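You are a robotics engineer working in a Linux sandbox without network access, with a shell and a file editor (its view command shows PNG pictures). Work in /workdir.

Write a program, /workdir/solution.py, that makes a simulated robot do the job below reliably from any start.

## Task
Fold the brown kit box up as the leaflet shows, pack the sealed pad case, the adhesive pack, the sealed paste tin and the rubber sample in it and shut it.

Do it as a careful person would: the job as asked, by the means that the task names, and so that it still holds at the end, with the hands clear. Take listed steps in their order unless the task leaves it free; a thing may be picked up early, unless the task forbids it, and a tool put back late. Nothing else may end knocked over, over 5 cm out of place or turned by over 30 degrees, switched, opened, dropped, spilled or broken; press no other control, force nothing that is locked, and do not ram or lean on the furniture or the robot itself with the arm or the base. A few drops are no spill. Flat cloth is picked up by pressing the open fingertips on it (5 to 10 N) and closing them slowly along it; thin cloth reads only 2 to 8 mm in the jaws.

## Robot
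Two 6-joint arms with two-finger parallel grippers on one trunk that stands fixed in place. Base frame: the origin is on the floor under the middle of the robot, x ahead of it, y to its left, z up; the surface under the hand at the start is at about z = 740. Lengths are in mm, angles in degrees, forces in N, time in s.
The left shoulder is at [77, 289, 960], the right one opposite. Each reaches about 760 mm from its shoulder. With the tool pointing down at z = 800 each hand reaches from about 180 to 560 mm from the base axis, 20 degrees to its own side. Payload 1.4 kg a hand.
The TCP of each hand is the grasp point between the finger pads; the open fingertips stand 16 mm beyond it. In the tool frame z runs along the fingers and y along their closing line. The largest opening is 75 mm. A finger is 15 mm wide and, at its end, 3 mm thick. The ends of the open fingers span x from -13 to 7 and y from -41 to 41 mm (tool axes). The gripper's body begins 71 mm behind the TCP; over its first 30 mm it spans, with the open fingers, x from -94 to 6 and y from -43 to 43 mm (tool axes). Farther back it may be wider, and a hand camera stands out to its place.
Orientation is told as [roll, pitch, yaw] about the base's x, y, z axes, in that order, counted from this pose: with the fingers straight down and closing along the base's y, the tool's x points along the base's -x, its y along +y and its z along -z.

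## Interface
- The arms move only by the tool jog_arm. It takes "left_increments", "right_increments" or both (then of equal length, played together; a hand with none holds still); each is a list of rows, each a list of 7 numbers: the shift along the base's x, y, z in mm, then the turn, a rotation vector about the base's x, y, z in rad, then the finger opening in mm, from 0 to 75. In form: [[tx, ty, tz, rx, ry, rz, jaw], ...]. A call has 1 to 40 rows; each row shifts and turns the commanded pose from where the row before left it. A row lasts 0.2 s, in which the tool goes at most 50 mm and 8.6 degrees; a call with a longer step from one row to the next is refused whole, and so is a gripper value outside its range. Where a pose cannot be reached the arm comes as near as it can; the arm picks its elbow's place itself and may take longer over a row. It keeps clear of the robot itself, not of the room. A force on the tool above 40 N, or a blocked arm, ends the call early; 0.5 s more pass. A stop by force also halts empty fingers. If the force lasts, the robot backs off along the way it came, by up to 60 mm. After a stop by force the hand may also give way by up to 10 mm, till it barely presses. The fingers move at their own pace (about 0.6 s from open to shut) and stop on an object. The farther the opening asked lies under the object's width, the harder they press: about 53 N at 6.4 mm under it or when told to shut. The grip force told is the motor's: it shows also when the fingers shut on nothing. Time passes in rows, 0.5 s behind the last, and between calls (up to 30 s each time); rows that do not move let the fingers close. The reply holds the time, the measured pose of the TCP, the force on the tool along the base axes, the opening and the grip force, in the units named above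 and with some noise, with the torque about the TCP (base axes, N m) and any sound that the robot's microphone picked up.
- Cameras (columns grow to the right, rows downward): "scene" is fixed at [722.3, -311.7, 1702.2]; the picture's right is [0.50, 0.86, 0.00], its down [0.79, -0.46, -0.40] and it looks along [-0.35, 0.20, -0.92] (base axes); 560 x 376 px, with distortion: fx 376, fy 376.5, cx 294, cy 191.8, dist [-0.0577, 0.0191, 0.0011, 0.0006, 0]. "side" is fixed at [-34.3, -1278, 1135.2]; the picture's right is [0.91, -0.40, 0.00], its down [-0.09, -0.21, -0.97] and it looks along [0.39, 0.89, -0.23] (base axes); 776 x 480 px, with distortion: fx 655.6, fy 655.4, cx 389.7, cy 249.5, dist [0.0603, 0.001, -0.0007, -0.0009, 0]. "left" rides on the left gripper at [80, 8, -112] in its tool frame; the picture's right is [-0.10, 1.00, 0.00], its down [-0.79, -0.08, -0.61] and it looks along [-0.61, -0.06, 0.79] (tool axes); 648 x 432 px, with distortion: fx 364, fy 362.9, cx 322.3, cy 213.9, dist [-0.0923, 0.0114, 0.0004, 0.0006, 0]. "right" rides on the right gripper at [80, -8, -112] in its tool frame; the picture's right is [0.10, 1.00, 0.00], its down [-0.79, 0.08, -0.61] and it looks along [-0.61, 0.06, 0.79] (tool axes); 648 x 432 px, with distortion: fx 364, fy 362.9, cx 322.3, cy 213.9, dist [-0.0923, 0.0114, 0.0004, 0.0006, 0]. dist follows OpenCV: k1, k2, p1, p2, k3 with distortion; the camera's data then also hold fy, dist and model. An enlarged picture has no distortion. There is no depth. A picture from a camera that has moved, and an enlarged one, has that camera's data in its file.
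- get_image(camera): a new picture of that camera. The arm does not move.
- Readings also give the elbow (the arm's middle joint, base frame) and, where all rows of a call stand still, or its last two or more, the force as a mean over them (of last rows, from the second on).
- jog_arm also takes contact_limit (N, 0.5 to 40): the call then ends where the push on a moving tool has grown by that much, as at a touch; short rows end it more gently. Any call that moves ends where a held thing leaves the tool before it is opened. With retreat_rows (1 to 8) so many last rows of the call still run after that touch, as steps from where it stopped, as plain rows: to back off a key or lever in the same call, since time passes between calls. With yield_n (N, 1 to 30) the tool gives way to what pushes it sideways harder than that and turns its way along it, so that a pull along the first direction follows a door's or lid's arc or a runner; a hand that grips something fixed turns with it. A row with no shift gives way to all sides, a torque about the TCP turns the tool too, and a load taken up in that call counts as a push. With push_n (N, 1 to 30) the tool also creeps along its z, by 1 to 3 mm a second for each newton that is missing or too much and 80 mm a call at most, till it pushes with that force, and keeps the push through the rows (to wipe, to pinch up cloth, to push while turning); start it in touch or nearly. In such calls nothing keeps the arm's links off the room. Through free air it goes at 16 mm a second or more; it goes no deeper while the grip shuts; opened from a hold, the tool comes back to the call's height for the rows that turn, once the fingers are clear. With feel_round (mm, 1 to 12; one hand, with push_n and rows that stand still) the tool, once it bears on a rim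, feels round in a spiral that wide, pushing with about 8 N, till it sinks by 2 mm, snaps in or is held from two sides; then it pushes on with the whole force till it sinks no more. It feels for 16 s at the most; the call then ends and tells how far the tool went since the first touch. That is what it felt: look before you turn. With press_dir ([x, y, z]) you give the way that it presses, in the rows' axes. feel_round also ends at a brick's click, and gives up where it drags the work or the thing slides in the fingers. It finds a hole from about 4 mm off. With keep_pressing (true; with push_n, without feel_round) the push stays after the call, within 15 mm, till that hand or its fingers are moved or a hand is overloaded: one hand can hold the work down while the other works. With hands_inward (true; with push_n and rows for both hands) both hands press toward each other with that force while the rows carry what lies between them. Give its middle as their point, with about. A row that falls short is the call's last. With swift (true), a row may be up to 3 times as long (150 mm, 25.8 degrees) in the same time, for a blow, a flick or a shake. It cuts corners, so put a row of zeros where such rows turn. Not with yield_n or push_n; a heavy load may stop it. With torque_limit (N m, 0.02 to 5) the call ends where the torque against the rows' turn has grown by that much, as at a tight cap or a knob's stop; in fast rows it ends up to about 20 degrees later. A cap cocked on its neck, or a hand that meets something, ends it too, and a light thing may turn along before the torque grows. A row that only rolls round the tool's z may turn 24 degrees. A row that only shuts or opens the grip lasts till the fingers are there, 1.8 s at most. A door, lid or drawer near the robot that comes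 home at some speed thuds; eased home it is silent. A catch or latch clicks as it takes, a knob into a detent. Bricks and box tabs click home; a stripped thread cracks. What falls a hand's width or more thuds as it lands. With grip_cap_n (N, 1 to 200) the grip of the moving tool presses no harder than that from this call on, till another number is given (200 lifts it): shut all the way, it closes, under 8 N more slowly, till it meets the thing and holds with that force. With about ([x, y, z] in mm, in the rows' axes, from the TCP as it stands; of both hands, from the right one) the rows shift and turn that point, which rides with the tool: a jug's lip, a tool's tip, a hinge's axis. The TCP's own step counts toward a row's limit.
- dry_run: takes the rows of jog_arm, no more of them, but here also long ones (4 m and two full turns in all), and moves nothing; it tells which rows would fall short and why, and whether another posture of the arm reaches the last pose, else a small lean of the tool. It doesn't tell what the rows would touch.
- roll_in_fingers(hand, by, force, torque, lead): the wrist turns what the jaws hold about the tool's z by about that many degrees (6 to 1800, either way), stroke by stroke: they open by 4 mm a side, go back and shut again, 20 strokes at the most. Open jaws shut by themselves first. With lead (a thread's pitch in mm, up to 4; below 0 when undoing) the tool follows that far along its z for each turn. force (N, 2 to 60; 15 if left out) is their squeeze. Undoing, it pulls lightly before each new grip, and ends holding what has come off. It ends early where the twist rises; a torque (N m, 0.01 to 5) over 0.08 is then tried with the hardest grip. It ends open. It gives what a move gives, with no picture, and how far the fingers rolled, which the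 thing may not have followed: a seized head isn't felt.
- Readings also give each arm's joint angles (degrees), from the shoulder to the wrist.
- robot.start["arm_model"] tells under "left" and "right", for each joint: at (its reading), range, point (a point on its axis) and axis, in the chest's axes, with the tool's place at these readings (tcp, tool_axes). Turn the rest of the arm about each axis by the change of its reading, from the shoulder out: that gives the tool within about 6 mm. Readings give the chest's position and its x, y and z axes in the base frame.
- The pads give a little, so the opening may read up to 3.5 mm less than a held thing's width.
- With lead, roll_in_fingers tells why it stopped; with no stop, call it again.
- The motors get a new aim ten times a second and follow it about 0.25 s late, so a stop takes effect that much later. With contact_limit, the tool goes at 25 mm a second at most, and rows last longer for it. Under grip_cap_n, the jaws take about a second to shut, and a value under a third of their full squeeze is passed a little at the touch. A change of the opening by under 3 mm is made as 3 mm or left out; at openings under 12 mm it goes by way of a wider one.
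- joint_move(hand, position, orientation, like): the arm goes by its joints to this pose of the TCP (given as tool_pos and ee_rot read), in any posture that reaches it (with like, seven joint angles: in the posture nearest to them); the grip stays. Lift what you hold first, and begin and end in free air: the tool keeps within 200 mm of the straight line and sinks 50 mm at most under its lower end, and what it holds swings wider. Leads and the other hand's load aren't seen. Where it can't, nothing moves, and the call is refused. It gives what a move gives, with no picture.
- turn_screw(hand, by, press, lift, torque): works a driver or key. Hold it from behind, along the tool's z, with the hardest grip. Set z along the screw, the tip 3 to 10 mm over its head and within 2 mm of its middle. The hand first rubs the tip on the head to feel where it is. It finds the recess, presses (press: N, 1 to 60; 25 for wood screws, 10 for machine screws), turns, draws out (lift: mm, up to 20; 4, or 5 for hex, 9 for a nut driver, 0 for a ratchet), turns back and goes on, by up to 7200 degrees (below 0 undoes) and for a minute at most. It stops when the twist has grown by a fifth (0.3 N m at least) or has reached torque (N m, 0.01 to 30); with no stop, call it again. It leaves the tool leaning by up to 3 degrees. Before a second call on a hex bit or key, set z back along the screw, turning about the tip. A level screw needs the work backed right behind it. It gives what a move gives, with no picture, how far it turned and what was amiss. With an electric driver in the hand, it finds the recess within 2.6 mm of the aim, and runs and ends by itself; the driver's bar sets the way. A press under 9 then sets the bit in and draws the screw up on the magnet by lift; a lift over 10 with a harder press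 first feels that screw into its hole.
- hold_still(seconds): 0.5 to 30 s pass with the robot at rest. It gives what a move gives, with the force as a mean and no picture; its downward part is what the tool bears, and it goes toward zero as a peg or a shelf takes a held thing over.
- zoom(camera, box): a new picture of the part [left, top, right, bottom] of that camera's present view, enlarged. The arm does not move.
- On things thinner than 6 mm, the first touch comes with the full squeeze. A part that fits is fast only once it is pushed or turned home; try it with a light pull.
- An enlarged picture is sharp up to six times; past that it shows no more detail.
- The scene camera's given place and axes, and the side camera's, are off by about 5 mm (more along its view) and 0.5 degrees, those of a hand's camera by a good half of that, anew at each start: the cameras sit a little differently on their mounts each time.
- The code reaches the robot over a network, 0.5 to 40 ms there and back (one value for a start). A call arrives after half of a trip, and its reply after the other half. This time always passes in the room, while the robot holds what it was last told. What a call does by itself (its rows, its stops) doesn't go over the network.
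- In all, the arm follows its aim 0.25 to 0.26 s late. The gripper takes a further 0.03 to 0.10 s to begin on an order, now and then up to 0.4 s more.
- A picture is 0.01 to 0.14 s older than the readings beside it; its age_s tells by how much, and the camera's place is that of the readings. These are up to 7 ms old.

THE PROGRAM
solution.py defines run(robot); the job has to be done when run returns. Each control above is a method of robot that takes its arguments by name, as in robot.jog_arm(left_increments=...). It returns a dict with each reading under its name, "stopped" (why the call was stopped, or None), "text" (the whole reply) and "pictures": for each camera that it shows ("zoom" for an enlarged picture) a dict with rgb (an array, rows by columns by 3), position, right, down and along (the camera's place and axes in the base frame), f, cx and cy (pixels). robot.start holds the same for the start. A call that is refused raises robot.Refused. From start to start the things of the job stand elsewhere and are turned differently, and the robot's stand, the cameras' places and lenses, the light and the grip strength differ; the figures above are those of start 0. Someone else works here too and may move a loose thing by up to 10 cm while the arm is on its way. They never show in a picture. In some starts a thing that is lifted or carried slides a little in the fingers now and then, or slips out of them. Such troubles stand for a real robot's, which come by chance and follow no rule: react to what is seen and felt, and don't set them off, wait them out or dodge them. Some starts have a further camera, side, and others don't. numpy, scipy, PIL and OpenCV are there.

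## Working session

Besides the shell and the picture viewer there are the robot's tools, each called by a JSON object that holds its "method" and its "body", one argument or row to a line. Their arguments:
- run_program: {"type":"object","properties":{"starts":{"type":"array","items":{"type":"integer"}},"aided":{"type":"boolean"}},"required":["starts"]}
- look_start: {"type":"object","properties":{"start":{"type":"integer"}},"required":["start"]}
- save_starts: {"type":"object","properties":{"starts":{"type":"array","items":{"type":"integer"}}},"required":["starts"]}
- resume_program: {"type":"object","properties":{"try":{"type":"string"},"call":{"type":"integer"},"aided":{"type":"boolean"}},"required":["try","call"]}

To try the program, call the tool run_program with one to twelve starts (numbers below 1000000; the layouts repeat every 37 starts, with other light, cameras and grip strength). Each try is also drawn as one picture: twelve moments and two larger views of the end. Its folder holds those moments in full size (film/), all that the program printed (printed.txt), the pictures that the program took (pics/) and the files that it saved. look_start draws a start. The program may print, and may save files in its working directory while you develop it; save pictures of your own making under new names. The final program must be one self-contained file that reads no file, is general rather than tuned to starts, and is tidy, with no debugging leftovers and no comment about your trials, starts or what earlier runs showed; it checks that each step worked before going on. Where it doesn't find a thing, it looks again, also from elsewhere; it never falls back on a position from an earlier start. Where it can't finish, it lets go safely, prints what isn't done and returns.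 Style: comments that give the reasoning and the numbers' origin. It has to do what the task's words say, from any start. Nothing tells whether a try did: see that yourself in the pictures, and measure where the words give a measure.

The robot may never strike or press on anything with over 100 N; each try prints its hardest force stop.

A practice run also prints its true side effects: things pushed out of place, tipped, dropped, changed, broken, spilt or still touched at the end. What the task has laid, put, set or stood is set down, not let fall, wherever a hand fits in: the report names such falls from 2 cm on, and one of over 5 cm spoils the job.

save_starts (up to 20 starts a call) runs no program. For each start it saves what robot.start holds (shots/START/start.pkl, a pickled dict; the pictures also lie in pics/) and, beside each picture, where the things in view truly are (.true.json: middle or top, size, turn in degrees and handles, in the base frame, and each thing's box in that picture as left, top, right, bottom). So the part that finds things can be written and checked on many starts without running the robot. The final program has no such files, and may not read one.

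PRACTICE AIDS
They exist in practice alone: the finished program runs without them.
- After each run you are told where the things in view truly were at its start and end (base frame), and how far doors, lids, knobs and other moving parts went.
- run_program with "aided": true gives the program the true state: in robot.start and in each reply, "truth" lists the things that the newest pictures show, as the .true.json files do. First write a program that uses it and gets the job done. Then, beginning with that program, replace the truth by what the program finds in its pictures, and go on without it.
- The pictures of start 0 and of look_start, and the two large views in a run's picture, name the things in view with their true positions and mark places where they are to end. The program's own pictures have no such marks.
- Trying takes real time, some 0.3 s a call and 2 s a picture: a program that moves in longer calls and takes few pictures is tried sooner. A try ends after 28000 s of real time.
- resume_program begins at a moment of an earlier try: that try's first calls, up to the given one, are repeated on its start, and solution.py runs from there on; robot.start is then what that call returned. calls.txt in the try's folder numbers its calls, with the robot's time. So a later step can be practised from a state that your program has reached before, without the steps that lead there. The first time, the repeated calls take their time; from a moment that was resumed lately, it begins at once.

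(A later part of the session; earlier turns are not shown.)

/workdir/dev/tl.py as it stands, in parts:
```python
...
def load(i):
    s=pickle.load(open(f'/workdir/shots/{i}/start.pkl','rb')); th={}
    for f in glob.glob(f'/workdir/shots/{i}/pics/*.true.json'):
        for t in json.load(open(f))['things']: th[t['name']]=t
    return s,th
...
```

```bash
cd /workdir; cat src/5_ctl.py src/6_job.py dev/dbg2.py; cat b2.sh
```

```text
# ---------------------------------------------------------------- driving the arms

class Arm:
    """Aims the joints beyond their goal by just what friction and the wanted force take away."""

    def __init__(self, hand, reply):
        self.hand = hand
        self.cal = np.zeros(18)
        self.jaw = 75.
        self.read(reply)
        self.restart()

    def read(self, reply):
        self.R = Rotation.from_euler('xyz', reply[self.hand + '_ee_rot'], degrees=True).as_matrix() @ DOWN
        self.p = np.array(reply[self.hand + '_tool_pos']) + self.R @ TIP
        self.q = ik(self.hand, self.p, self.R)[0]
        self.gap = reply[self.hand + '_finger_gap']
        self.grip = reply[self.hand + '_grip_force']

    def restart(self):
        """After a stop the robot's command is where the hand stands."""
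        self.sent = self.p, self.R
        self.aim, self.goal, self.drag, self.wrench = self.q, self.q, np.zeros(6), np.zeros(6)

    def links(self):
        return self.q + sag(self.hand, self.q) + play(self.aim - self.q)

    def pose(self):
        return true_pose(self.hand, self.links(), self.cal)

    def key(self):
        return Key(*true_pose(self.hand, self.goal + sag(self.hand, self.goal), self.cal), self.jaw, self.wrench)

    def placed(self, points):
        foot = shoulder(self.hand) - 40 * UP
        return foot + (points - foot) @ turn(self.cal[15:]).T + self.cal[12:15]

    def shape(self, key=None):
        """The arm's balls and the guard's, as it stands or at a key."""
        q, aim, jaw = self.goal, self.aim, self.jaw
        if key is not None:
            q, jaw = link_angles(self.hand, key.p, key.R, self.cal)[0], key.jaw
            aim = q + give(self.hand, q + self.cal[:6], key.wrench)
        jaw = np.array([jaw])
        return (self.placed(arm_balls(self.hand, (q + self.cal[:6])[None], jaw)[0][0]),
                guard_balls(*arm_balls(self.hand, aim[None], jaw))[0])

    def rows_to(self, aim, jaw):
        p, R = fk(self.hand, aim)[:2]
        shift = (p - R @ TIP) - (self.sent[0] - self.sent[1] @ TIP)
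        spin = turn_of(R @ self.sent[1].T)
        count = int(max(norm(shift) / 49, norm(spin) / 8.5)) + 1
        self.sent, self.aim, self.jaw = (p, R), aim, float(jaw)
        return [[*(shift / count).tolist(), *np.radians(spin / count).tolist(), self.jaw]] * count

    def rows(self, links, jaws, wrenches):
        rows = []
        for q, extra, jaw in zip(links - sag(self.hand, links), give(self.hand, links + self.cal[:6], wrenches), jaws):
            self.drag = np.clip(self.drag + 8 * (q - self.goal), -DRAG_DOWN - LASH, DRAG_UP + LASH)
            self.goal = q
            rows += self.rows_to(q + self.drag + extra, jaw)
        self.wrench = wrenches[-1]
        return rows

    def force(self):
        """The force that the tip exerts, from the joints' lag; friction makes it unsure by some 3 N."""
        weight = 1 / np.array([.45, 1.8, 1.3, .14, .14, .14]) * STIFF
        per_newton = give(self.hand, np.tile(self.q, (3, 1)), np.eye(6)[:3])
        return np.linalg.lstsq((per_newton * weight).T, (self.aim - self.q) * weight, rcond=None)[0]


PARK = {hand: Key(np.array([270, 350. * SIDE[hand], 930]), tool(0), 75) for hand in HANDS}


class Stopped(Trouble):
    """The robot ended a move early."""


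class Rig:
    def __init__(self, robot):
        self.robot = robot
        self.reply = robot.start
        self.arms = {hand: Arm(hand, robot.start) for hand in HANDS}
        self.room = Room(self.arms)
        self.belief = Belief()
        self.clicks = 0

    def take(self, reply):
        self.reply = reply
        for arm in self.arms.values():
            arm.read(reply)
        for name, value in reply.items():
            if name != 'text' and isinstance(value, str) and 'click' in value:
                self.clicks += 1

    def send(self, hand, rows, rest=0, **settings):
        arm = self.arms[hand]
        rows = rows + [[0.] * 6 + [arm.jaw]] * rest
        for i in range(0, len(rows), 40):
            self.take(self.robot.jog_arm(**{hand + '_increments': rows[i:i + 40]}, **settings))
            short = [f'{name}: {value}' for name, value in self.reply.items() if 'reach' in name]
            if self.reply['stopped'] or short:
                arm.jaw = rows[i:i + 40][-1][6]
                for halted in self.arms.values() if self.reply['stopped'] else [arm]:
                    halted.restart()
                raise Stopped(f"{hand} hand: {self.reply['stopped'] or short[0]}")

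    def move(self, hand, keys, step=12., rest=0, **settings):
        """Straight through the keys, `step` mm a row."""
        arm = self.arms[hand]
        path = between([arm.key(), *keys], step, min(6., step / 2), 4)
        links = link_angles(hand, path.p, path.R, arm.cal)[0]
        self.send(hand, arm.rows(links, path.jaw, path.wrench), rest, **settings)

    def wait(self, seconds):
        self.take(self.robot.hold_still(seconds=seconds))

    def settle(self, hand, tolerance=.8):
        """Nudges the joints that friction has left short of their goal."""
        arm = self.arms[hand]
        for _ in range(4):
            if norm(arm.pose()[0] - arm.key().p) < tolerance:
                return
            lag = arm.aim - arm.q
            error = arm.goal - arm.q - play(lag)
            drag = np.where(error > 0, DRAG_UP, -DRAG_DOWN)
            # A joint that already pulls the right way needs only the rest added; any other has to
            # cross its friction first.
            aim = np.where(lag * np.sign(error) > .6 * np.abs(drag), arm.aim + error, arm.goal + .85 * drag)
            aim = np.where(np.abs(error) > .06, aim, arm.aim)
            arm.drag = aim - arm.goal
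            self.send(hand, arm.rows_to(aim, arm.jaw), 1)

    def route(self, hand, key):
        """A way through free air: up as far as needed, across by the joints, and down."""
        arm, best = self.arms[hand], (-np.inf, None)
        ends = [arm.key(), key]
        first, last = arm.goal + sag(hand, arm.goal), link_angles(hand, key.p, key.R, arm.cal)[0]
        at_ends = np.array([first, last])
        at_ends = self.room.margin_of_joints(hand, at_ends, at_ends, Key(None, None, np.array([arm.jaw, key.jaw])))
        ways = product((0, 50, 120, 220), (0, 50, 120, 220), (0, 70), (0, 70))
        for *lifts, inward, ahead in sorted(ways, key=sum):
            vias = []
            for end, lift in zip(ends, lifts):
                toward = (shoulder(hand) - end.p) * [1, 1, 0]
                p = end.p + lift * UP + (inward * toward / norm(toward) + ahead * EX) * min(lift / 120, 1)
                vias.append(link_angles(hand, p, end.R, arm.cal)[0].clip(Q_LOW + 6, Q_HIGH - 6) if lift else None)
            corners = [q for q in (first, *vias, last) if q is not None]
            links = []
            for a, b in zip(corners, corners[1:]):
                (p0, p1), (R0, R1) = fk(hand, np.array([a, b]))[:2]
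                count = int(max(norm(p1 - p0) / 35, norm(turn_of(R1 @ R0.T)) / 7, np.abs(b - a).max() / 7)) + 1
                links += list(np.linspace(a, b, count + 1)[1:])
            links = np.array(links)
            jaws = np.interp(np.linspace(0, 1, len(links) + 1)[1:], [.3, .7], [arm.jaw, key.jaw])
            fine = np.concatenate([(links + np.r_[[first], links[:-1]]) / 2, links])
            margin = self.room.margin_of_joints(hand, fine, fine, Key(None, None, np.r_[jaws, jaws]), need=best[0])
            # The hand cuts corners at this speed, so 20 mm is wanted, but no more than the ends have.
            if margin > best[0] + .5:
                best = margin, (links, jaws)
            if margin > min(20, at_ends - 1):
                break
        return best[0] - min(at_ends, 0), best[1]

    def travel(self, hand, key, rest=0):
        margin, (links, jaws) = self.route(hand, key)
        if margin < -3:
            raise Trouble(f'no free way for the {hand} hand')
        self.send(hand, self.arms[hand].rows(links, jaws, np.zeros((len(links), 6))), rest, grip_cap_n=200)

    def park(self, hand):
        if norm(self.arms[hand].key().p - PARK[hand].p) > 30:
            self.travel(hand, PARK[hand])

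    def escape(self, hand, jaw=75):
        """After a move that went wrong: opens and draws back, from wherever the hand stands."""
        for _ in range(3):
            p, R = self.arms[hand].key()[:2]
            try:
                self.move(hand, [Key(p, R, jaw)], rest=2, grip_cap_n=200)
                self.move(hand, [Key(p + (TABLE + 95 - p[2]).clip(10) * (UP - R[:, 2]) / (1 - R[2, 2]), R, jaw)])
                return
            except Stopped:
                continue

    def picture(self, camera, data=None):
        """A new picture, with both arms blanked out of it."""
        picture = Picture(camera, data or self.robot.get_image(camera=camera)['pictures'][camera])
        if camera in HANDS:    # the camera's place tells where the arm has come to rest
            arm, (place, axes) = self.arms[camera], MOUNT[camera]
            arm.R = picture.axes @ axes.T
            arm.p = picture.position - arm.R @ place
            arm.q = ik(camera, arm.p, arm.R)[0]
            picture.links = arm.links()
        eye, axes = self.belief.camera(picture)
        for hand, arm in self.arms.items():
            balls = arm.placed(arm_balls(hand, (arm.links() + arm.cal[:6])[None], np.array([arm.gap]))[0][0])
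            picture.hide(balls, RADII + (4 if hand == camera else 8), eye, axes)
        return picture

    def believe(self):
        self.room.box = self.belief.box()
        for hand, arm in self.arms.items():
            arm.cal = self.belief.x[Belief.PART[hand]]

    def look(self, camera, picture=None):
        """Brings the belief up to date with a new picture. Returns the fit, or None if the box is not seen."""
        picture = picture or self.picture(camera)
        belief, second = deepcopy(self.belief), deepcopy(self.belief)
        fit = belief.update(picture)
        astray = (fit.sought >= 8) & (fit.found < .55 * fit.sought)
        if astray.any() or fit.share < .7:    # an earlier fit may have been wrong, or a crease has crept
            second.moved(12)
            second.loosen('angles', 12. * CARRIES[astray].any(0) * (second.x[Belief.PART['angles']] > 3))
            again = second.update(picture, 12)
            if again.share >= GOOD_FIT and again.score > fit.score + 3:
                belief, fit = second, again
        if fit.share < GOOD_FIT:    # someone may have moved the box
            pictures = [self.picture('scene'), picture]
            belief.search(pictures, 140, 42)
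            fit = [belief.update(one) for one in pictures][-1]
        if fit.share < GOOD_FIT:
            return None
        self.belief = belief
        self.believe()
        return fit


# ---------------------------------------------------------------- finding the blank

def view_key(room, hand, point, spin=0, tilt=0, side=0):
    """A pose over `point`, turned against the arm's plane as asked. If there is no room for that, the
    hand comes toward its shoulder and looks out from there."""
    toward = (shoulder(hand) - point) * [1, 1, 0]
    azimuth = atan(-toward[1], -toward[0])
    for share in np.arange(0, 1, .05):
        key = Key(point + toward * share / 2, tool(0, 40 * share, azimuth) @ DOWN @ tool(azimuth + spin, tilt, azimuth + side), 75)
        if room.margin(hand, [key]) > 10:
            return key
    return None


def inspect(rig, hand, *names, sure=2.):
    """Looks from where most is learnt, until these creases are known to `sure` degrees."""
    room, belief, arm = rig.room, rig.belief, rig.arms[hand]
    rig.believe()
    for _ in range(4):
        middle = np.mean([room.box.crease(name)[0] for name in names] or [room.box.origin], 0) * [1, 1, 0] + TABLE * UP
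        views = []
        for dx, dy, z, spin, tilt, side in belief.random.uniform([-120, -120, 75, -100, 0, 0], [80, 120, 190, 100, 40, 360], (90, 6)):
            p = middle + [dx, dy, z]
            key = Key(p, tool(atan(*(p - shoulder(hand))[1::-1]) + spin, tilt, side), 75)
            q, slack = link_angles(hand, key.p, key.R, arm.cal)
            if slack > 15 and (q > Q_LOW + 8).all() and (q < Q_HIGH - 8).all():
                views.append((belief.doubt_after(hand, key) + np.abs(q - arm.goal).max() / 120, key))
        for _, key in sorted(views, key=lambda view: view[0]):
            if room.margin(hand, [key], need=15) > 15 and rig.route(hand, key)[0] > 0:
                rig.travel(hand, key, 1)
                if rig.look(hand) and all(rig.belief.doubt(name) < sure for name in names):
                    return
                break
        belief = rig.belief
    raise Trouble(f'cannot make out the box ({", ".join(names)})')


def spot(rig, picture, names=KINDS):
    """Notes where the things in this picture lie, and returns their names."""
    found = {name: find_thing(picture, *rig.belief.camera(picture), name) for name in names}
    found = {name: thing for name, thing in found.items() if thing is not None}
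    rig.room.things.update(found)
    return set(found)


def survey(rig):
    """Finds the blank, and calibrates each arm on it: six views that turn every wrist joint both ways."""
    room, belief = rig.room, rig.belief
    pictures = [rig.picture(camera, rig.robot.start['pictures'][camera]) for camera in ('scene', 'right')]
    belief.search(pictures, 230, 56)
    for picture in pictures:
        belief.update(picture)
    rig.believe()
    room.bench = find_bench([(picture, *belief.camera(picture)) for picture in pictures], room.box)
    for hand in ('right', 'left'):
        rig.park(OTHER[hand])
        seen = 0
        for spin, tilt, side, v, z in ((0, 0, 0, 0, 150), (70, 20, 60, 20, 130), (30, 30, 0, -20, 120),
                                       (-30, 25, -70, 0, 130), (-75, 15, -40, 20, 110), (0, 20, 80, 30, 100)):
            key = view_key(room, hand, room.box.point(-50, v + 20 * SIDE[hand], z), spin, tilt, side)
            if key is not None:
                rig.travel(hand, key, 2)
                pictures.append(rig.picture(hand))
                seen += rig.look(hand, pictures[-1]) is not None
        if seen < 4:
            raise Trouble(f'the {hand} camera did not find the blank')
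    rig.travel('left', view_key(room, 'left', room.box.origin + [-60, 270, 200]), 1)
    close = spot(rig, rig.picture('left'))
    rig.park('left')
    pictures.append(rig.picture('scene'))
    rig.look('scene', pictures[-1])
    spot(rig, pictures[-1], set(KINDS) - close)
    room.bench = room.bench._replace(**dict(zip(('edge', 'back'), find_bench(
        [(picture, *rig.belief.camera(picture)) for picture in pictures], room.box))))

import pickle,base64,time,zlib
np.set_printoptions(precision=1,suppress=True,linewidth=200)
TN={'right side':'near','left side':'far','right front ear':'near front ear','right back ear':'near back ear','left front ear':'far front ear','left back ear':'far back ear',
 'front wall':'front','wall top':'top','inner wall':'inner','back wall':'back','lid':'lid','lid flap':'flap','right lid wing':'near wing','left lid wing':'far wing'}
DBG=dict(trace=None,looks=False)
class Counted:
    def __init__(s,r,n0): s._r=r; s.n=n0; s.start=r.start; s.Refused=r.Refused; s.T={}; s.note(r.start)
    def note(s,rep):
        s.now={t['name']:t for t in rep.get('truth',[])}; s.T.update(s.now); s.t=rep.get('time_s',getattr(s,'t',0))
        for k,v in rep.items():
            if 'sound' in k or 'hear' in k or 'micro' in k: print('   SOUND',k,v,s.t)
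    def __getattr__(s,k):
        f=getattr(s._r,k)
        def g(**kw):
            s.n+=1; rep=f(**kw); s.note(rep); return rep
        return g
def hinges(b,now=False): return {TN[n[14:]]:t['now'] for n,t in (b.robot.now if now else b.robot.T).items() if 'now' in t and n[14:] in TN}
def short(n): return ''.join(w[0] for w in n.split()) if ' ' in n else n
def ang(b,*names):
    d=hinges(b); return ' '.join('%s=%.0f'%(short(n),d[n]) for n in (names or [n for n in HINGES if abs(d.get(n,0))>1.5]) if n in d)
def errs(b):
    d=hinges(b,True); a=b.room.box.angles.get
    return ' '.join('%s:%.0f/%.0f~%.0f'%(short(n),a(n),d[n],b.belief.doubt(n)) for n in d if abs(a(n)-d[n])>3.5 and abs(a(n)-d[n])>1.5*b.belief.doubt(n))
def ck(b,name):
    pickle.dump(dict(n=b.robot.n,a={h:b.arms[h].__dict__ for h in HANDS},T=b.robot.T,x=b.belief.x,P=b.belief.P,bench=tuple(b.room.bench),extra=getattr(b,'extra',{}),things={k:t.__dict__ for k,t in b.room.things.items()}),open('ck_%s.pkl'%name,'wb')); print('CK',name,b.robot.n)
def restore(b,st):
    b.arms={}; b.clicks=0; b.extra=st['extra']
    for h in HANDS: b.arms[h]=Arm.__new__(Arm); b.arms[h].__dict__.update(st['a'][h])
    b.room=Room(b.arms); b.belief=Belief(); b.belief.x,b.belief.P=st['x'],st['P']; b.room.bench=Bench(*st['bench']); b.believe()
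    for k,d in st.get('things',{}).items(): b.room.things[k]=Thing.__new__(Thing); b.room.things[k].__dict__.update(d)
def rig(robot):
    st=pickle.loads(zlib.decompress(base64.b64decode(CK))) if CK else None
    r=Counted(robot,st['n'] if st else 0)
    if st is None:
        b=Rig(r); survey(b); ck(b,'cal'); return b
    b=Rig.__new__(Rig); b.robot=r; b.reply=robot.start; r.T={**st['T'],**r.T}; restore(b,st)
    return b
_send,_update,_look=Rig.send,Belief.update,Rig.look
def _s(b,h,*a,**k):
    try: _send(b,h,*a,**k)
    finally:
        t=DBG['trace'] and DBG['trace'](b)
        if t: print('  ',t)
LOG=[]
def _u(bel,pic,*a,**k):
    x,P=bel.x.copy(),bel.P.copy(); f=_update(bel,pic,*a,**k); LOG.append((pic.camera,pic.links,np.packbits(pic.free>0),x,P.astype(np.float32),bel.x.copy(),DBG.get('n'))); return f
_picture=Rig.picture
def _p(b,*a,**k): p=_picture(b,*a,**k); DBG['n']=(p.position,hinges(b,True)); return p
def _l(b,cam,*a,**k):
    f=_look(b,cam,*a,**k); e=errs(b)
    if DBG['looks'] or f is None or e: print('   look',b.robot.n,cam,'%.2f'%f.share if f else 'FAILED',e)
    if len(LOG)%10==0: dump()
    return f
def dump(): open('looks.pkl','wb').write(zlib.compress(pickle.dumps(LOG)))
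Rig.send,Belief.update,Rig.look,Rig.picture=_s,_u,_l,_p
CAMS={}
def zoom_at(b,cam,P,half):
    if cam not in CAMS: CAMS[cam]=b.robot.get_image(camera=cam)['pictures'][cam]
    pic=CAMS[cam]; C=(P-pic['position'])@np.stack([pic['right'],pic['down'],pic['along']],1); u,v=pic['f']*C[:2]/C[2]+[pic['cx'],pic['cy']]; w=half*pic['f']/C[2]; a=pic['rgb'].shape[0]/pic['rgb'].shape[1]
    return b.robot.zoom(camera=cam,box=[float(u-w),float(v-w*a),float(u+w),float(v+w*a)])['pictures']['zoom']
def state(b,h,name):
    A=b.arms[h]; p,R=A.pose(); o,ax=b.room.box.crease(name); out,up=cross(UP,ax),UP; e=R[:,1]*np.sign(R[:,1]@out); i=p-e*A.gap/2-o
    return 'r%.0f i%.0f,%.0f gap%.1f g%.0f F%.0f a%.0f'%(atan(e@up,e@out),-i@out,i@up+1.5,A.gap,A.grip,-A.force()[2],hinges(b).get(name,np.nan))
def tipzoom(b,h,out,half=22,both=False):
    A=b.arms[h]; R=A.pose()[1]; s=0 if both else np.sign(R[:,1]@out); place,axes=MOUNT[h]; pic=b.robot.start.get('pictures',{}).get(h) or dict(f=364,cx=322,cy=214)
    C=(np.array([0,s*A.gap/2,-4.])-place)@axes; u,v=pic['f']*C[:2]/C[2]+[pic['cx'],pic['cy']]; w=half*pic['f']/C[2]
    b.robot.zoom(camera=h,box=[float(u-w),float(v-w*2/3),float(u+w),float(v+w*2/3)])

MODE=[0]
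def tpose(b):
    t=b.robot.T.get('brown kit box'); return np.r_[t['centre'][:2],wrap(t['yaw']+180)] if t and 'yaw' in t else np.zeros(3)
def logged(f,label,what):
    def g(b,*a):
        p0=tpose(b); S=[]; mv=b.move
        def move(h,*x,**k):
            try: mv(h,*x,**k)
            finally: A=b.arms[h]; S.append('%.0f/%.0f/%s'%(A.gap,A.grip,what(b,a,p0)))
        b.move=move
        try: return f(b,*a)
        finally: del b.move; print(label(*a),'|',*S,'=>',what(b,a,p0),'d',*np.round(tpose(b)-p0).astype(int),'t%.0f'%b.robot.t)
    return g
def hs(b,*n): d=hinges(b); return ','.join('%.0f'%d.get(k,np.nan) for k in n)
pinch=logged(pinch,lambda k,n,g:'%s %s %s'%(k.__name__,short(n),g),lambda b,a,p:hs(b,*(('front','top','inner') if a[1]=='top' else a[1:2])))
shift=logged(shift,lambda g,grip:'shift %s %s'%(g.round(),grip),lambda b,a,p:hs(b,a[1][0]))
fold_ear=logged(fold_ear,lambda n,g:'ear %s %s'%(short(n),g),lambda b,a,p:hs(b,a[0],PANELS[a[0]].parent)+',y%.0f'%(tpose(b)-p)[2])
def truthify(b,*names):
    d=hinges(b)
    for n in names or d: b.belief.folded(n,d[n],1.5)
    b.belief.moved(4); b.believe()
def mv(b,h,ks,*a,**k):
    for _ in range(3):
        try: return b.move(h,ks,*a,**k)
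        except Stopped as e:
            print(str(e)[:70])
            if 'held thing' not in str(e): return
def closeview(b,h,P,want,n=1500):
    """pose whose camera sees P from about direction `want` (from P to camera)"""
    rg=np.random.default_rng(0); arm=b.arms[h]; place,axes=MOUNT[h]; out=[]
    for dx,dy,z,spin,tilt,side in rg.uniform([-150,-200,0,-180,0,0],[150,50,150,180,45,360],(n*4,6)):
        p=P+[dx,dy,z]; R=tool(spin,tilt,side); c=p+R@place; C=(P-c)@(R@axes)
        if C[2]<50 or abs(C[0]/C[2])>.6 or not -.45<C[1]/C[2]<.1: continue
        d=norm(c-P); out.append((d+600*(1-(c-P)@want/d),Key(p,R,75)))
    for s,k in sorted(out,key=lambda o:o[0]):
        if b.room.margin(h,[k],need=15)>15 and b.route(h,k)[0]>8: print('view',round(s)); return k
def hz(b,h,P,half):
    pic=b.picture(h); eye,axes=b.belief.camera(pic); C=(P-eye)@axes; u,v=364*C[:2]/C[2]+[322,214]; w=half*364/C[2]
    b.robot.zoom(camera=h,box=[float(u-w),float(v-w*2/3),float(u+w),float(v+w*2/3)])
def H(b): d=hinges(b); return ','.join('%.1f'%d[k] for k in ('front','top','inner','near','far'))
# b2.sh exp [run ckname]
cd /workdir; cat src/[0-9]*.py dev/dbg2.py dev/$1.py > solution.py
if [ -n "$2" ]; then python3 -c "
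import zlib,base64,glob;print('CK=%r'%base64.b64encode(zlib.compress(open(sorted(glob.glob('runs/$2*'))[0]+'/ck_$3.pkl','rb').read())).decode())" >> solution.py; else echo "CK=None" >> solution.py; fi
python3 -c "import ast;ast.parse(open('solution.py').read())"
```

```bash
cd /workdir; cat src/9b_lid.py dev/z5.py; cat runs/084_start33/printed.txt | tail -60; ls runs/084_start33 runs/084_start33/pics
```

```text
# ---------------------------------------------------------------- the lid

LID = 163.    # from its crease to the flap's


def across(box, flip, roll, lean=0.):
    """Tool axes with the fingers closing along v. A roll tips the hand toward the lid, a lean away from the robot."""
    return box.axes @ turn(roll * EX) @ turn(lean * EY) @ DOWN * [flip, flip, 1]


def lid_key(box, flip, lean, back, lid, roll, force, off=0., drag=0., radius=135.):
    """The shut fingers push on the lid's outside. While they are steeper than the lid, its end rests on them."""
    folds = {'back': back, 'lid': lid}
    R, t = box.folded(folds).frames()['lid']
    steeper = max(90 - roll - back - lid + 10, 0)
    off += (LID - radius) * sin(steeper) / cos(steeper) + 2.5 * abs(sin(back + lid + roll))
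    return Key(t + R @ [0, PANELS['lid'].pivot[1] - radius, -off], across(box, flip, roll, lean), 0,
               wrench_at(R @ [0, -drag, force]), folds)


def tilt_keys(box, along, lean, tilt):
    """Over the front wall, astride it, shut on it, and tipped about its foot, which lifts the lid's end."""
    R, p, tipped = across(box, 1, 0, lean), box.point(along, 83.2, 24), Box(box.pose, box.angles, tilt)
    return [Key(p + 60 * UP, R, 50), Key(p, R, 50), Key(p, R, 5, wrench_at(-4 * UP)),
            Key(tipped.point(along, 83.2, 24), across(tipped, 1, 0, lean), 5, wrench_at(-4 * UP))]


def raise_keys(box, lean, roll):
    """Down behind the lifted end of the lid, under it, round past the upright, and back."""
    under = lid_key(box, 1, lean, -4, 0, roll, 0, 8)
    behind = under._replace(p=under.p - 55 * box.axes[:, 1])
    keys = [behind._replace(p=behind.p + 50 * UP), behind, under]
    keys += [lid_key(box, 1, lean, back, 8, roll, 1.6) for back in np.linspace(0, 88, 7)]
    keys += [lid_key(box, 1, lean, 90, lid, roll, 2.5) for lid in (15, 32)]
    return keys + [lid_key(box, 1, lean, back, 12, roll, force, off) for back, force, off in ((85, 1, 0), (65, .5, 0), (48, 0, 0), (48, 0, 25))]


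def shut_keys(box, flip, lean, roll):
    back, lid = box.angles['back'], box.angles['lid']
    keys = [lid_key(box, flip, lean, back, lid, roll, 0, off) for off in (30, 0)]
    keys += [lid_key(box, flip, lean, (back + 90) / 2, lid + 8, roll, 1), lid_key(box, flip, lean, 90, lid + 15, roll, 2, drag=-.5)]
    keys += [lid_key(box, flip, lean, 90, angle, np.interp(angle, [30, 90], [roll, 10]), 2.5, drag=angle / 60) for angle in (45, 60, 70, 80, 88)]
    return keys + [lid_key(box, flip, lean, 90, 90, 10, force, drag=force / 4) for force in (8, 15)]


def stop_keys(box, lean):
    """The shut fingers stand against the front wall, high up, so that the box can neither slide nor tip."""
    R, p = across(box, 1, -35, lean), box.point(0, 90, 40)
    return [Key(p - 50 * R[:, 2], R, 0), Key(p, R, 0)]
def snd(b): return b.reply.get('heard','')
def L(b): return hs(b,'back','lid','flap','near wing','far wing')
def run(robot):
    b=rig(robot); r=b.room; b.picture('scene'); truthify(b); T=('lid','back','flap')
    if 'ears2' not in b.extra: fold_ears(b); b.extra['ears2']=1; ck(b,'ears2')
    if 'up' not in b.extra:
        b.park('right'); lg=(0,-15,28); b.travel('left',tilt_keys(r.box,*lg)[0],1); b.look('left'); lk=tilt_keys(r.box,*lg)
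        b.move('left',lk[1:2]); mv(b,'left',lk[2:3],4,rest=3); print('gap',b.arms['left'].gap); mv(b,'left',lk[3:],8,rest=2)
        flat=r.box; r.box=Box(flat.pose,flat.angles,28)
        g=best([(0,g) for g in product((-15,-22),(58,50))],lambda g,n:r.margin('right',raise_keys(r.box,*g),T),enough=20); print(g); ks=raise_keys(r.box,*g[0])
        b.travel('right',ks[0],1); b.picture('scene'); print(b.robot.T['brown kit box'])
        for i,k in enumerate(ks[1:]):
            b.move('right',[k],14,rest=15 if i==10 else 0); print(i+1,L(b),b.robot.T['brown kit box']['tilt'],end=' | ')
        r.box=r.box.folded({'back':48,'lid':12}); b.park('right'); mv(b,'left',lk[2:3],8); mv(b,'left',lk[1:2],rest=2); b.move('left',lk[:1])
        b.picture('scene'); print('\n',L(b),tpose(b)); truthify(b); b.belief.moved(8); b.look('left'); b.extra['up']=1; ck(b,'up')
    b.travel('left',stop_keys(r.box,-15)[0],1); b.look('left'); b.move('left',stop_keys(r.box,-15)[1:],6,rest=1)
    ks=shut_keys(r.box,1,-15,40); b.travel('right',ks[0],1); p0=tpose(b)
    for i,k in enumerate(ks[1:]):
        b.move('right',[k],10,rest=2); print(i+1,L(b),b.robot.T['brown kit box']['tilt'],(tpose(b)-p0),r.box.local(b.arms['right'].pose()[0]).round(),snd(b))
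    zoom_at(b,'scene',r.box.point(0,0,30),170); ck(b,'pressed')
    b.move('right',[ks[-1]._replace(wrench=np.zeros(6),p=ks[-1].p+80*UP)]); b.picture('scene'); print(L(b)); b.wait(10); b.picture('scene'); print(L(b))
   look 552 right 0.93 near:87/90~1
ear nbe ('right', -1, 0) | 52/0/73,90,y0 2/53/74,90,y1 2/53/164,90,y2 2/53/91,90,y3 40/0/90,90,y3 40/0/90,90,y3 => 90,90,y3 d -3 1 3 t1059
   look 554 right 0.96 near:87/90~1
   look 563 right 0.91 near:87/90~1
ear fbe ('right', 1, 0) | 52/0/80,89,y0 2/53/79,89,y-1 2/53/161,90,y-2 2/53/90,90,y-3 40/0/89,90,y-3 40/0/89,90,y-3 => 89,90,y-3 d 4 5 -3 t1085
CK ears2 563
   look 566 left 0.90 near:87/90~1
gap 8.8
((-22, 58), np.float64(11.762009400737274))
{'name': 'brown kit box', 'centre': [373.0, -136.0, 781.0], 'size': [183.0, 173.0, 3.0], 'yaw': -176.0, 'tilt': 27, 'foot_top_z': [740.0, 821.0]}
1 -0,-1,102,100,102 27 | 2 -0,-1,102,100,102 27 | 3 -0,4,102,100,102 27 | 4 -0,10,102,100,102 28 | 5 -0,13,102,100,102 29 | 6 -0,13,102,100,102 29 | 7 54,12,102,100,102 29 | 8 69,12,102,100,102 29 | 9 87,10,102,100,102 28 | 10 90,15,102,100,102 28 | 11 90,33,102,100,102 28 | 12 78,21,102,100,102 28 | 13 78,18,102,100,102 28 | 14 51,16,102,100,102 28 | 15 51,16,102,100,102 28 | 
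 51,13,102,100,102 [ 374. -150.    3.]
CK up 592
   look 594 left 0.94 fw:106/102~2
1 41,13,102,100,102 0 [0. 0. 0.] [   0. -211.  143.] 
2 69,18,102,100,102 0 [1. 0. 0.] [   0. -116.  185.] 
3 90,29,102,100,102 2 [ 1. -1.  0.] [ -3. -21. 171.] 
4 90,46,102,100,102 3 [ 1. -2.  0.] [ -3.  11. 150.] 
5 90,61,102,100,102 2 [ 1. -1. -1.] [ -3.  33. 121.] 
6 90,71,102,99,102 0 [ 0.  0. -1.] [ -4.  43. 100.] 
7 90,81,102,99,102 0 [ 0.  0. -1.] [-3. 50. 77.] 
8 90,89,102,99,102 0 [ 0.  0. -1.] [-3. 52. 58.] 
9 90,92,103,99,102 0 [ 0. -1. -1.] [-5. 51. 50.] 
10 90,92,103,99,102 0 [ 0. -1. -1.] [-4. 51. 49.] 
CK pressed 608
84,65,102,99,102
84,52,102,99,102
runs/084_start33:
calls.txt
ck_ears2.pkl
ck_pressed.pkl
ck_up.pkl
film
film.png
pics
printed.txt
solution.py

runs/084_start33/pics:
608_right.json
608_right.png
609_scene.json
609_scene.png
611_right.json
611_right.png
620_right.json
620_right.png
622_right.json
622_right.png
632_right.json
632_right.png
635_left.json
635_left.png
640_scene.json
640_scene.png
660_scene.json
660_scene.png
661_left.json
661_left.png
663_left.json
663_left.png
676_scene.json
676_scene.png
677_zoom.json
677_zoom.png
679_scene.json
679_scene.png
681_scene.json
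681_scene.png
```

View /workdir/runs/084_start33/pics/677_zoom.png

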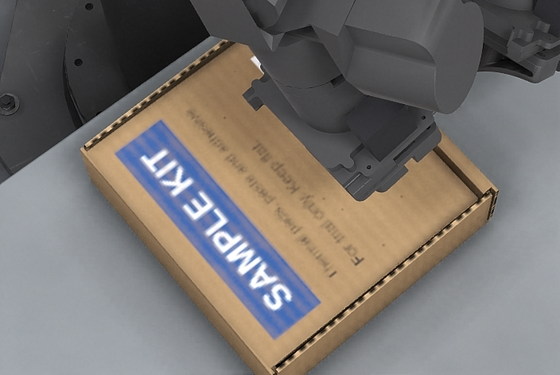

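```bash
cd /workdir; ls; ls start0 start0/pics; ls runs | head -10; python3 - <<'EOF'
import json
print(json.dumps(json.load(open('shots/33/pics/000_scene.true.json')))[:3500])
EOF
```

```text
b2.sh
build.sh
dev
old
pics
runs
shots
solution.py
src
start0
start0:
pics

start0/pics:
000_left.json
000_left.png
000_right.json
000_right.png
000_scene.json
000_scene.png
000_side.json
000_side.png
003_start6
004_start6
005_start0
006_start3
007_start18
008_start12
008_start3
009_start3
010_start18
011_start18
{"time_s": 0.0, "things": [{"name": "brown kit box", "centre": [395.0, -208.0, 741.0], "size": [183.0, 173.0, 3.0], "yaw": 160.0, "tilt": 0, "foot_top_z": [740.0, 743.0], "box": [239, 211, 314, 281]}, {"name": "sealed pad case", "centre": [507.0, 35.0, 749.0], "size": [62.0, 46.0, 18.0], "yaw": 76.0, "tilt": 0, "foot_top_z": [740.0, 758.0], "box": [350, 209, 375, 232]}, {"name": "brown kit box inside", "top": [395.0, -210.0, 743.0], "size": [156.0, 136.0], "yaw": 160.0}, {"name": "adhesive pack", "centre": [636.0, 83.0, 750.0], "size": [75.0, 32.0, 20.0], "yaw": -141.0, "tilt": 0, "foot_top_z": [740.0, 760.0], "box": [390, 234, 418, 252]}, {"name": "sealed paste tin", "centre": [348.0, 70.0, 749.0], "size": [46.0, 46.0, 19.0], "yaw": -6.0, "tilt": 0, "foot_top_z": [740.0, 759.0], "box": [329, 170, 344, 185]}, {"name": "rubber sample", "centre": [280.0, 130.0, 749.0], "size": [40.0, 40.0, 18.0], "yaw": 110.0, "tilt": 0, "foot_top_z": [740.0, 758.0], "box": [331, 147, 343, 160]}, {"name": "brown kit box right side", "centre": [284.0, -168.0, 741.0], "moves": "turns", "axis": [0.34, 0.94, 0.0], "pivot": [310.0, -177.0, 741.0], "now": -0.0, "shut_open": [90.0, 0.0], "box": [237, 201, 277, 222]}, {"name": "brown kit box front wall", "centre": [434.0, -102.0, 741.0], "moves": "turns",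 "axis": [0.94, -0.34, 0.0], "pivot": [425.0, -127.0, 741.0], "now": -0.0, "shut_open": [90.0, 0.0], "box": [296, 205, 331, 261]}, {"name": "brown kit box right front ear", "centre": [323.0, -62.0, 741.0], "handles": [[335.0, -42.0, 741.0]], "moves": "turns", "axis": [0.94, -0.34, 0.0], "pivot": [312.0, -89.0, 741.0], "now": -0.0, "shut_open": [90.0, 0.0]}, {"name": "brown kit box wall top", "centre": [445.0, -74.0, 741.0], "moves": "turns", "axis": [0.94, -0.34, 0.0], "pivot": [443.0, -77.0, 741.0], "now": -0.0, "shut_open": [90.0, 0.0], "box": [312, 207, 333, 255]}, {"name": "brown kit box back wall", "centre": [357.0, -315.0, 741.0], "moves": "turns", "axis": [-0.94, 0.34, 0.0], "pivot": [366.0, -290.0, 741.0], "now": -0.0, "shut_open": [90.0, 0.0], "box": [223, 223, 256, 287]}, {"name": "brown kit box inner wall", "centre": [455.0, -46.0, 741.0], "handles": [[461.0, -29.0, 741.0]], "moves": "turns", "axis": [0.94, -0.34, 0.0], "pivot": [446.0, -71.0, 741.0], "now": -0.0, "shut_open": [90.0, 0.0], "box": [315, 197, 349, 254]}, {"name": "brown kit box right back ear", "centre": [246.0, -273.0, 741.0], "handles": [[242.0, -296.0, 741.0]], "moves": "turns", "axis": [-0.94, 0.34, 0.0], "pivot": [255.0, -246.0, 741.0], "now": 0.0, "shut_open": [90.0, 0.0], "box": [218, 207, 240, 228]}, {"name": "brown kit box left side", "centre": [506.0, -249.0, 741.0], "moves": "turns", "axis": [-0.34, -0.94, 0.0], "pivot": [481.0, -240.0, 741.0], "now": 0.0, "shut_open": [90.0, 0.0], "box": [257, 261, 319, 299]}, {"name": "brown kit box left front ear", "centre": [545.0, -143.0, 741.0], "handles": [[543.0, -118.0, 741.0]], "moves": "turns", "axis": [0.94, -0.34, 0.0], "pivot": [536.0, -171.0, 741.0], "now": -0.0, "shut_open": [90.0, 0.0], "box": [313, 256, 337, 279]}, {"name": "brown kit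 box left back ear", "centre": [468.0, -354.0, 741.0], "handles": [[450.0, -372.0, 741.0]], "moves": "turns", "axis": [-0.94, 0.34, 0.0], "pivot": [479.0, -327.0, 741.0], "now": 0.0, "shut_open": [90.0, 0.0], "box": [238, 281, 262, 302]}]}
```

```bash
cd /workdir; ls pics old runs/003_start6/pics runs/004_start6/pics runs/005_start0/pics | head -80; cat runs/084_start33/printed.txt | grep -i -A12 "side eff" | head; python3 - <<'EOF'
import json
for t in json.load(open('shots/33/pics/000_scene.true.json'))['things'][14:]: print(t)
EOF
```

```text
old:
5_old.py
6_job.py
src_0140

pics:

runs/003_start6/pics:
000_left.json
000_left.png
000_right.json
000_right.png
000_scene.json
000_scene.png
000_side.json
000_side.png
001_zoom.json
001_zoom.png
002_zoom.json
002_zoom.png
003_zoom.json
003_zoom.png
005_zoom.json
005_zoom.png
006_side.json
006_side.png

runs/004_start6/pics:
000_left.json
000_left.png
000_right.json
000_right.png
000_scene.json
000_scene.png
000_side.json
000_side.png
001_zoom.json
001_zoom.png
002_zoom.json
002_zoom.png
003_zoom.json
003_zoom.png
004_zoom.json
004_zoom.png
005_zoom.json
005_zoom.png
006_zoom.json
006_zoom.png
007_zoom.json
007_zoom.png
008_zoom.json
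008_zoom.png

runs/005_start0/pics:
000_left.json
000_left.png
000_right.json
000_right.png
000_scene.json
000_scene.png
000_side.json
000_side.png
003_zoom.json
003_zoom.png
004_zoom.json
004_zoom.png
005_right.json
005_right.png
008_zoom.json
008_zoom.png
009_zoom.json
009_zoom.png
010_right.json
010_right.png
012_zoom.json
012_zoom.png
013_zoom.json
013_zoom.png
014_right.json
014_right.png
{'name': 'brown kit box left front ear', 'centre': [545.0, -143.0, 741.0], 'handles': [[543.0, -118.0, 741.0]], 'moves': 'turns', 'axis': [0.94, -0.34, 0.0], 'pivot': [536.0, -171.0, 741.0], 'now': -0.0, 'shut_open': [90.0, 0.0], 'box': [313, 256, 337, 279]}
{'name': 'brown kit box left back ear', 'centre': [468.0, -354.0, 741.0], 'handles': [[450.0, -372.0, 741.0]], 'moves': 'turns', 'axis': [-0.94, 0.34, 0.0], 'pivot': [479.0, -327.0, 741.0], 'now': 0.0, 'shut_open': [90.0, 0.0], 'box': [238, 281, 262, 302]}
```

```bash
cd /workdir; cat dev/mont.py; python3 - <<'EOF'
from PIL import Image
import glob
fs=sorted(glob.glob('runs/003_start6/pics/*zoom.png')+glob.glob('runs/004_start6/pics/*zoom.png')+glob.glob('runs/005_start0/pics/*zoom.png'))
W=260
im=Image.new('RGB',(W*5,175*((len(fs)+4)//5)))
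for i,f in enumerate(fs):
    im.paste(Image.open(f).resize((W,175)),(W*(i%5),175*(i//5))); print(i,f)
im.save('/tmp/m.png')
EOF
```

```text
import cv2,glob,sys,numpy as np,os
# usage: mont.py pattern cols width [indices]
d=sorted(glob.glob('/workdir/runs/*'))[-1] if not os.environ.get('RUN') else glob.glob('/workdir/runs/'+os.environ['RUN']+'*')[0]
f=sorted(glob.glob(d+'/'+sys.argv[1]),key=lambda x:[int(t) if t.isdigit() else t for t in __import__('re').split(r'(\d+)',x)]); cols=int(sys.argv[2]); w=int(sys.argv[3])
if len(sys.argv)>4: f=eval('f['+sys.argv[4]+']') if ':' in sys.argv[4] else [f[int(i)] for i in sys.argv[4].split(',')]
ims=[]
for x in f:
    a=cv2.imread(x); a=cv2.resize(a,(w,int(w*0.64)),interpolation=cv2.INTER_AREA); cv2.putText(a,os.path.basename(x)[:-4],(3,14),0,0.45,(0,255,255),1); ims.append(a)
while len(ims)%cols: ims.append(ims[0]*0)
cv2.imwrite('/tmp/m.png',np.vstack([np.hstack(ims[i:i+cols]) for i in range(0,len(ims),cols)]))
print(d,len(f))
0 runs/003_start6/pics/001_zoom.png
1 runs/003_start6/pics/002_zoom.png
2 runs/003_start6/pics/003_zoom.png
3 runs/003_start6/pics/005_zoom.png
4 runs/004_start6/pics/001_zoom.png
5 runs/004_start6/pics/002_zoom.png
6 runs/004_start6/pics/003_zoom.png
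7 runs/004_start6/pics/004_zoom.png
8 runs/004_start6/pics/005_zoom.png
9 runs/004_start6/pics/006_zoom.png
10 runs/004_start6/pics/007_zoom.png
11 runs/004_start6/pics/008_zoom.png
12 runs/005_start0/pics/003_zoom.png
13 runs/005_start0/pics/004_zoom.png
14 runs/005_start0/pics/008_zoom.png
15 runs/005_start0/pics/009_zoom.png
16 runs/005_start0/pics/012_zoom.png
17 runs/005_start0/pics/013_zoom.png
18 runs/005_start0/pics/017_zoom.png
19 runs/005_start0/pics/018_zoom.png
```

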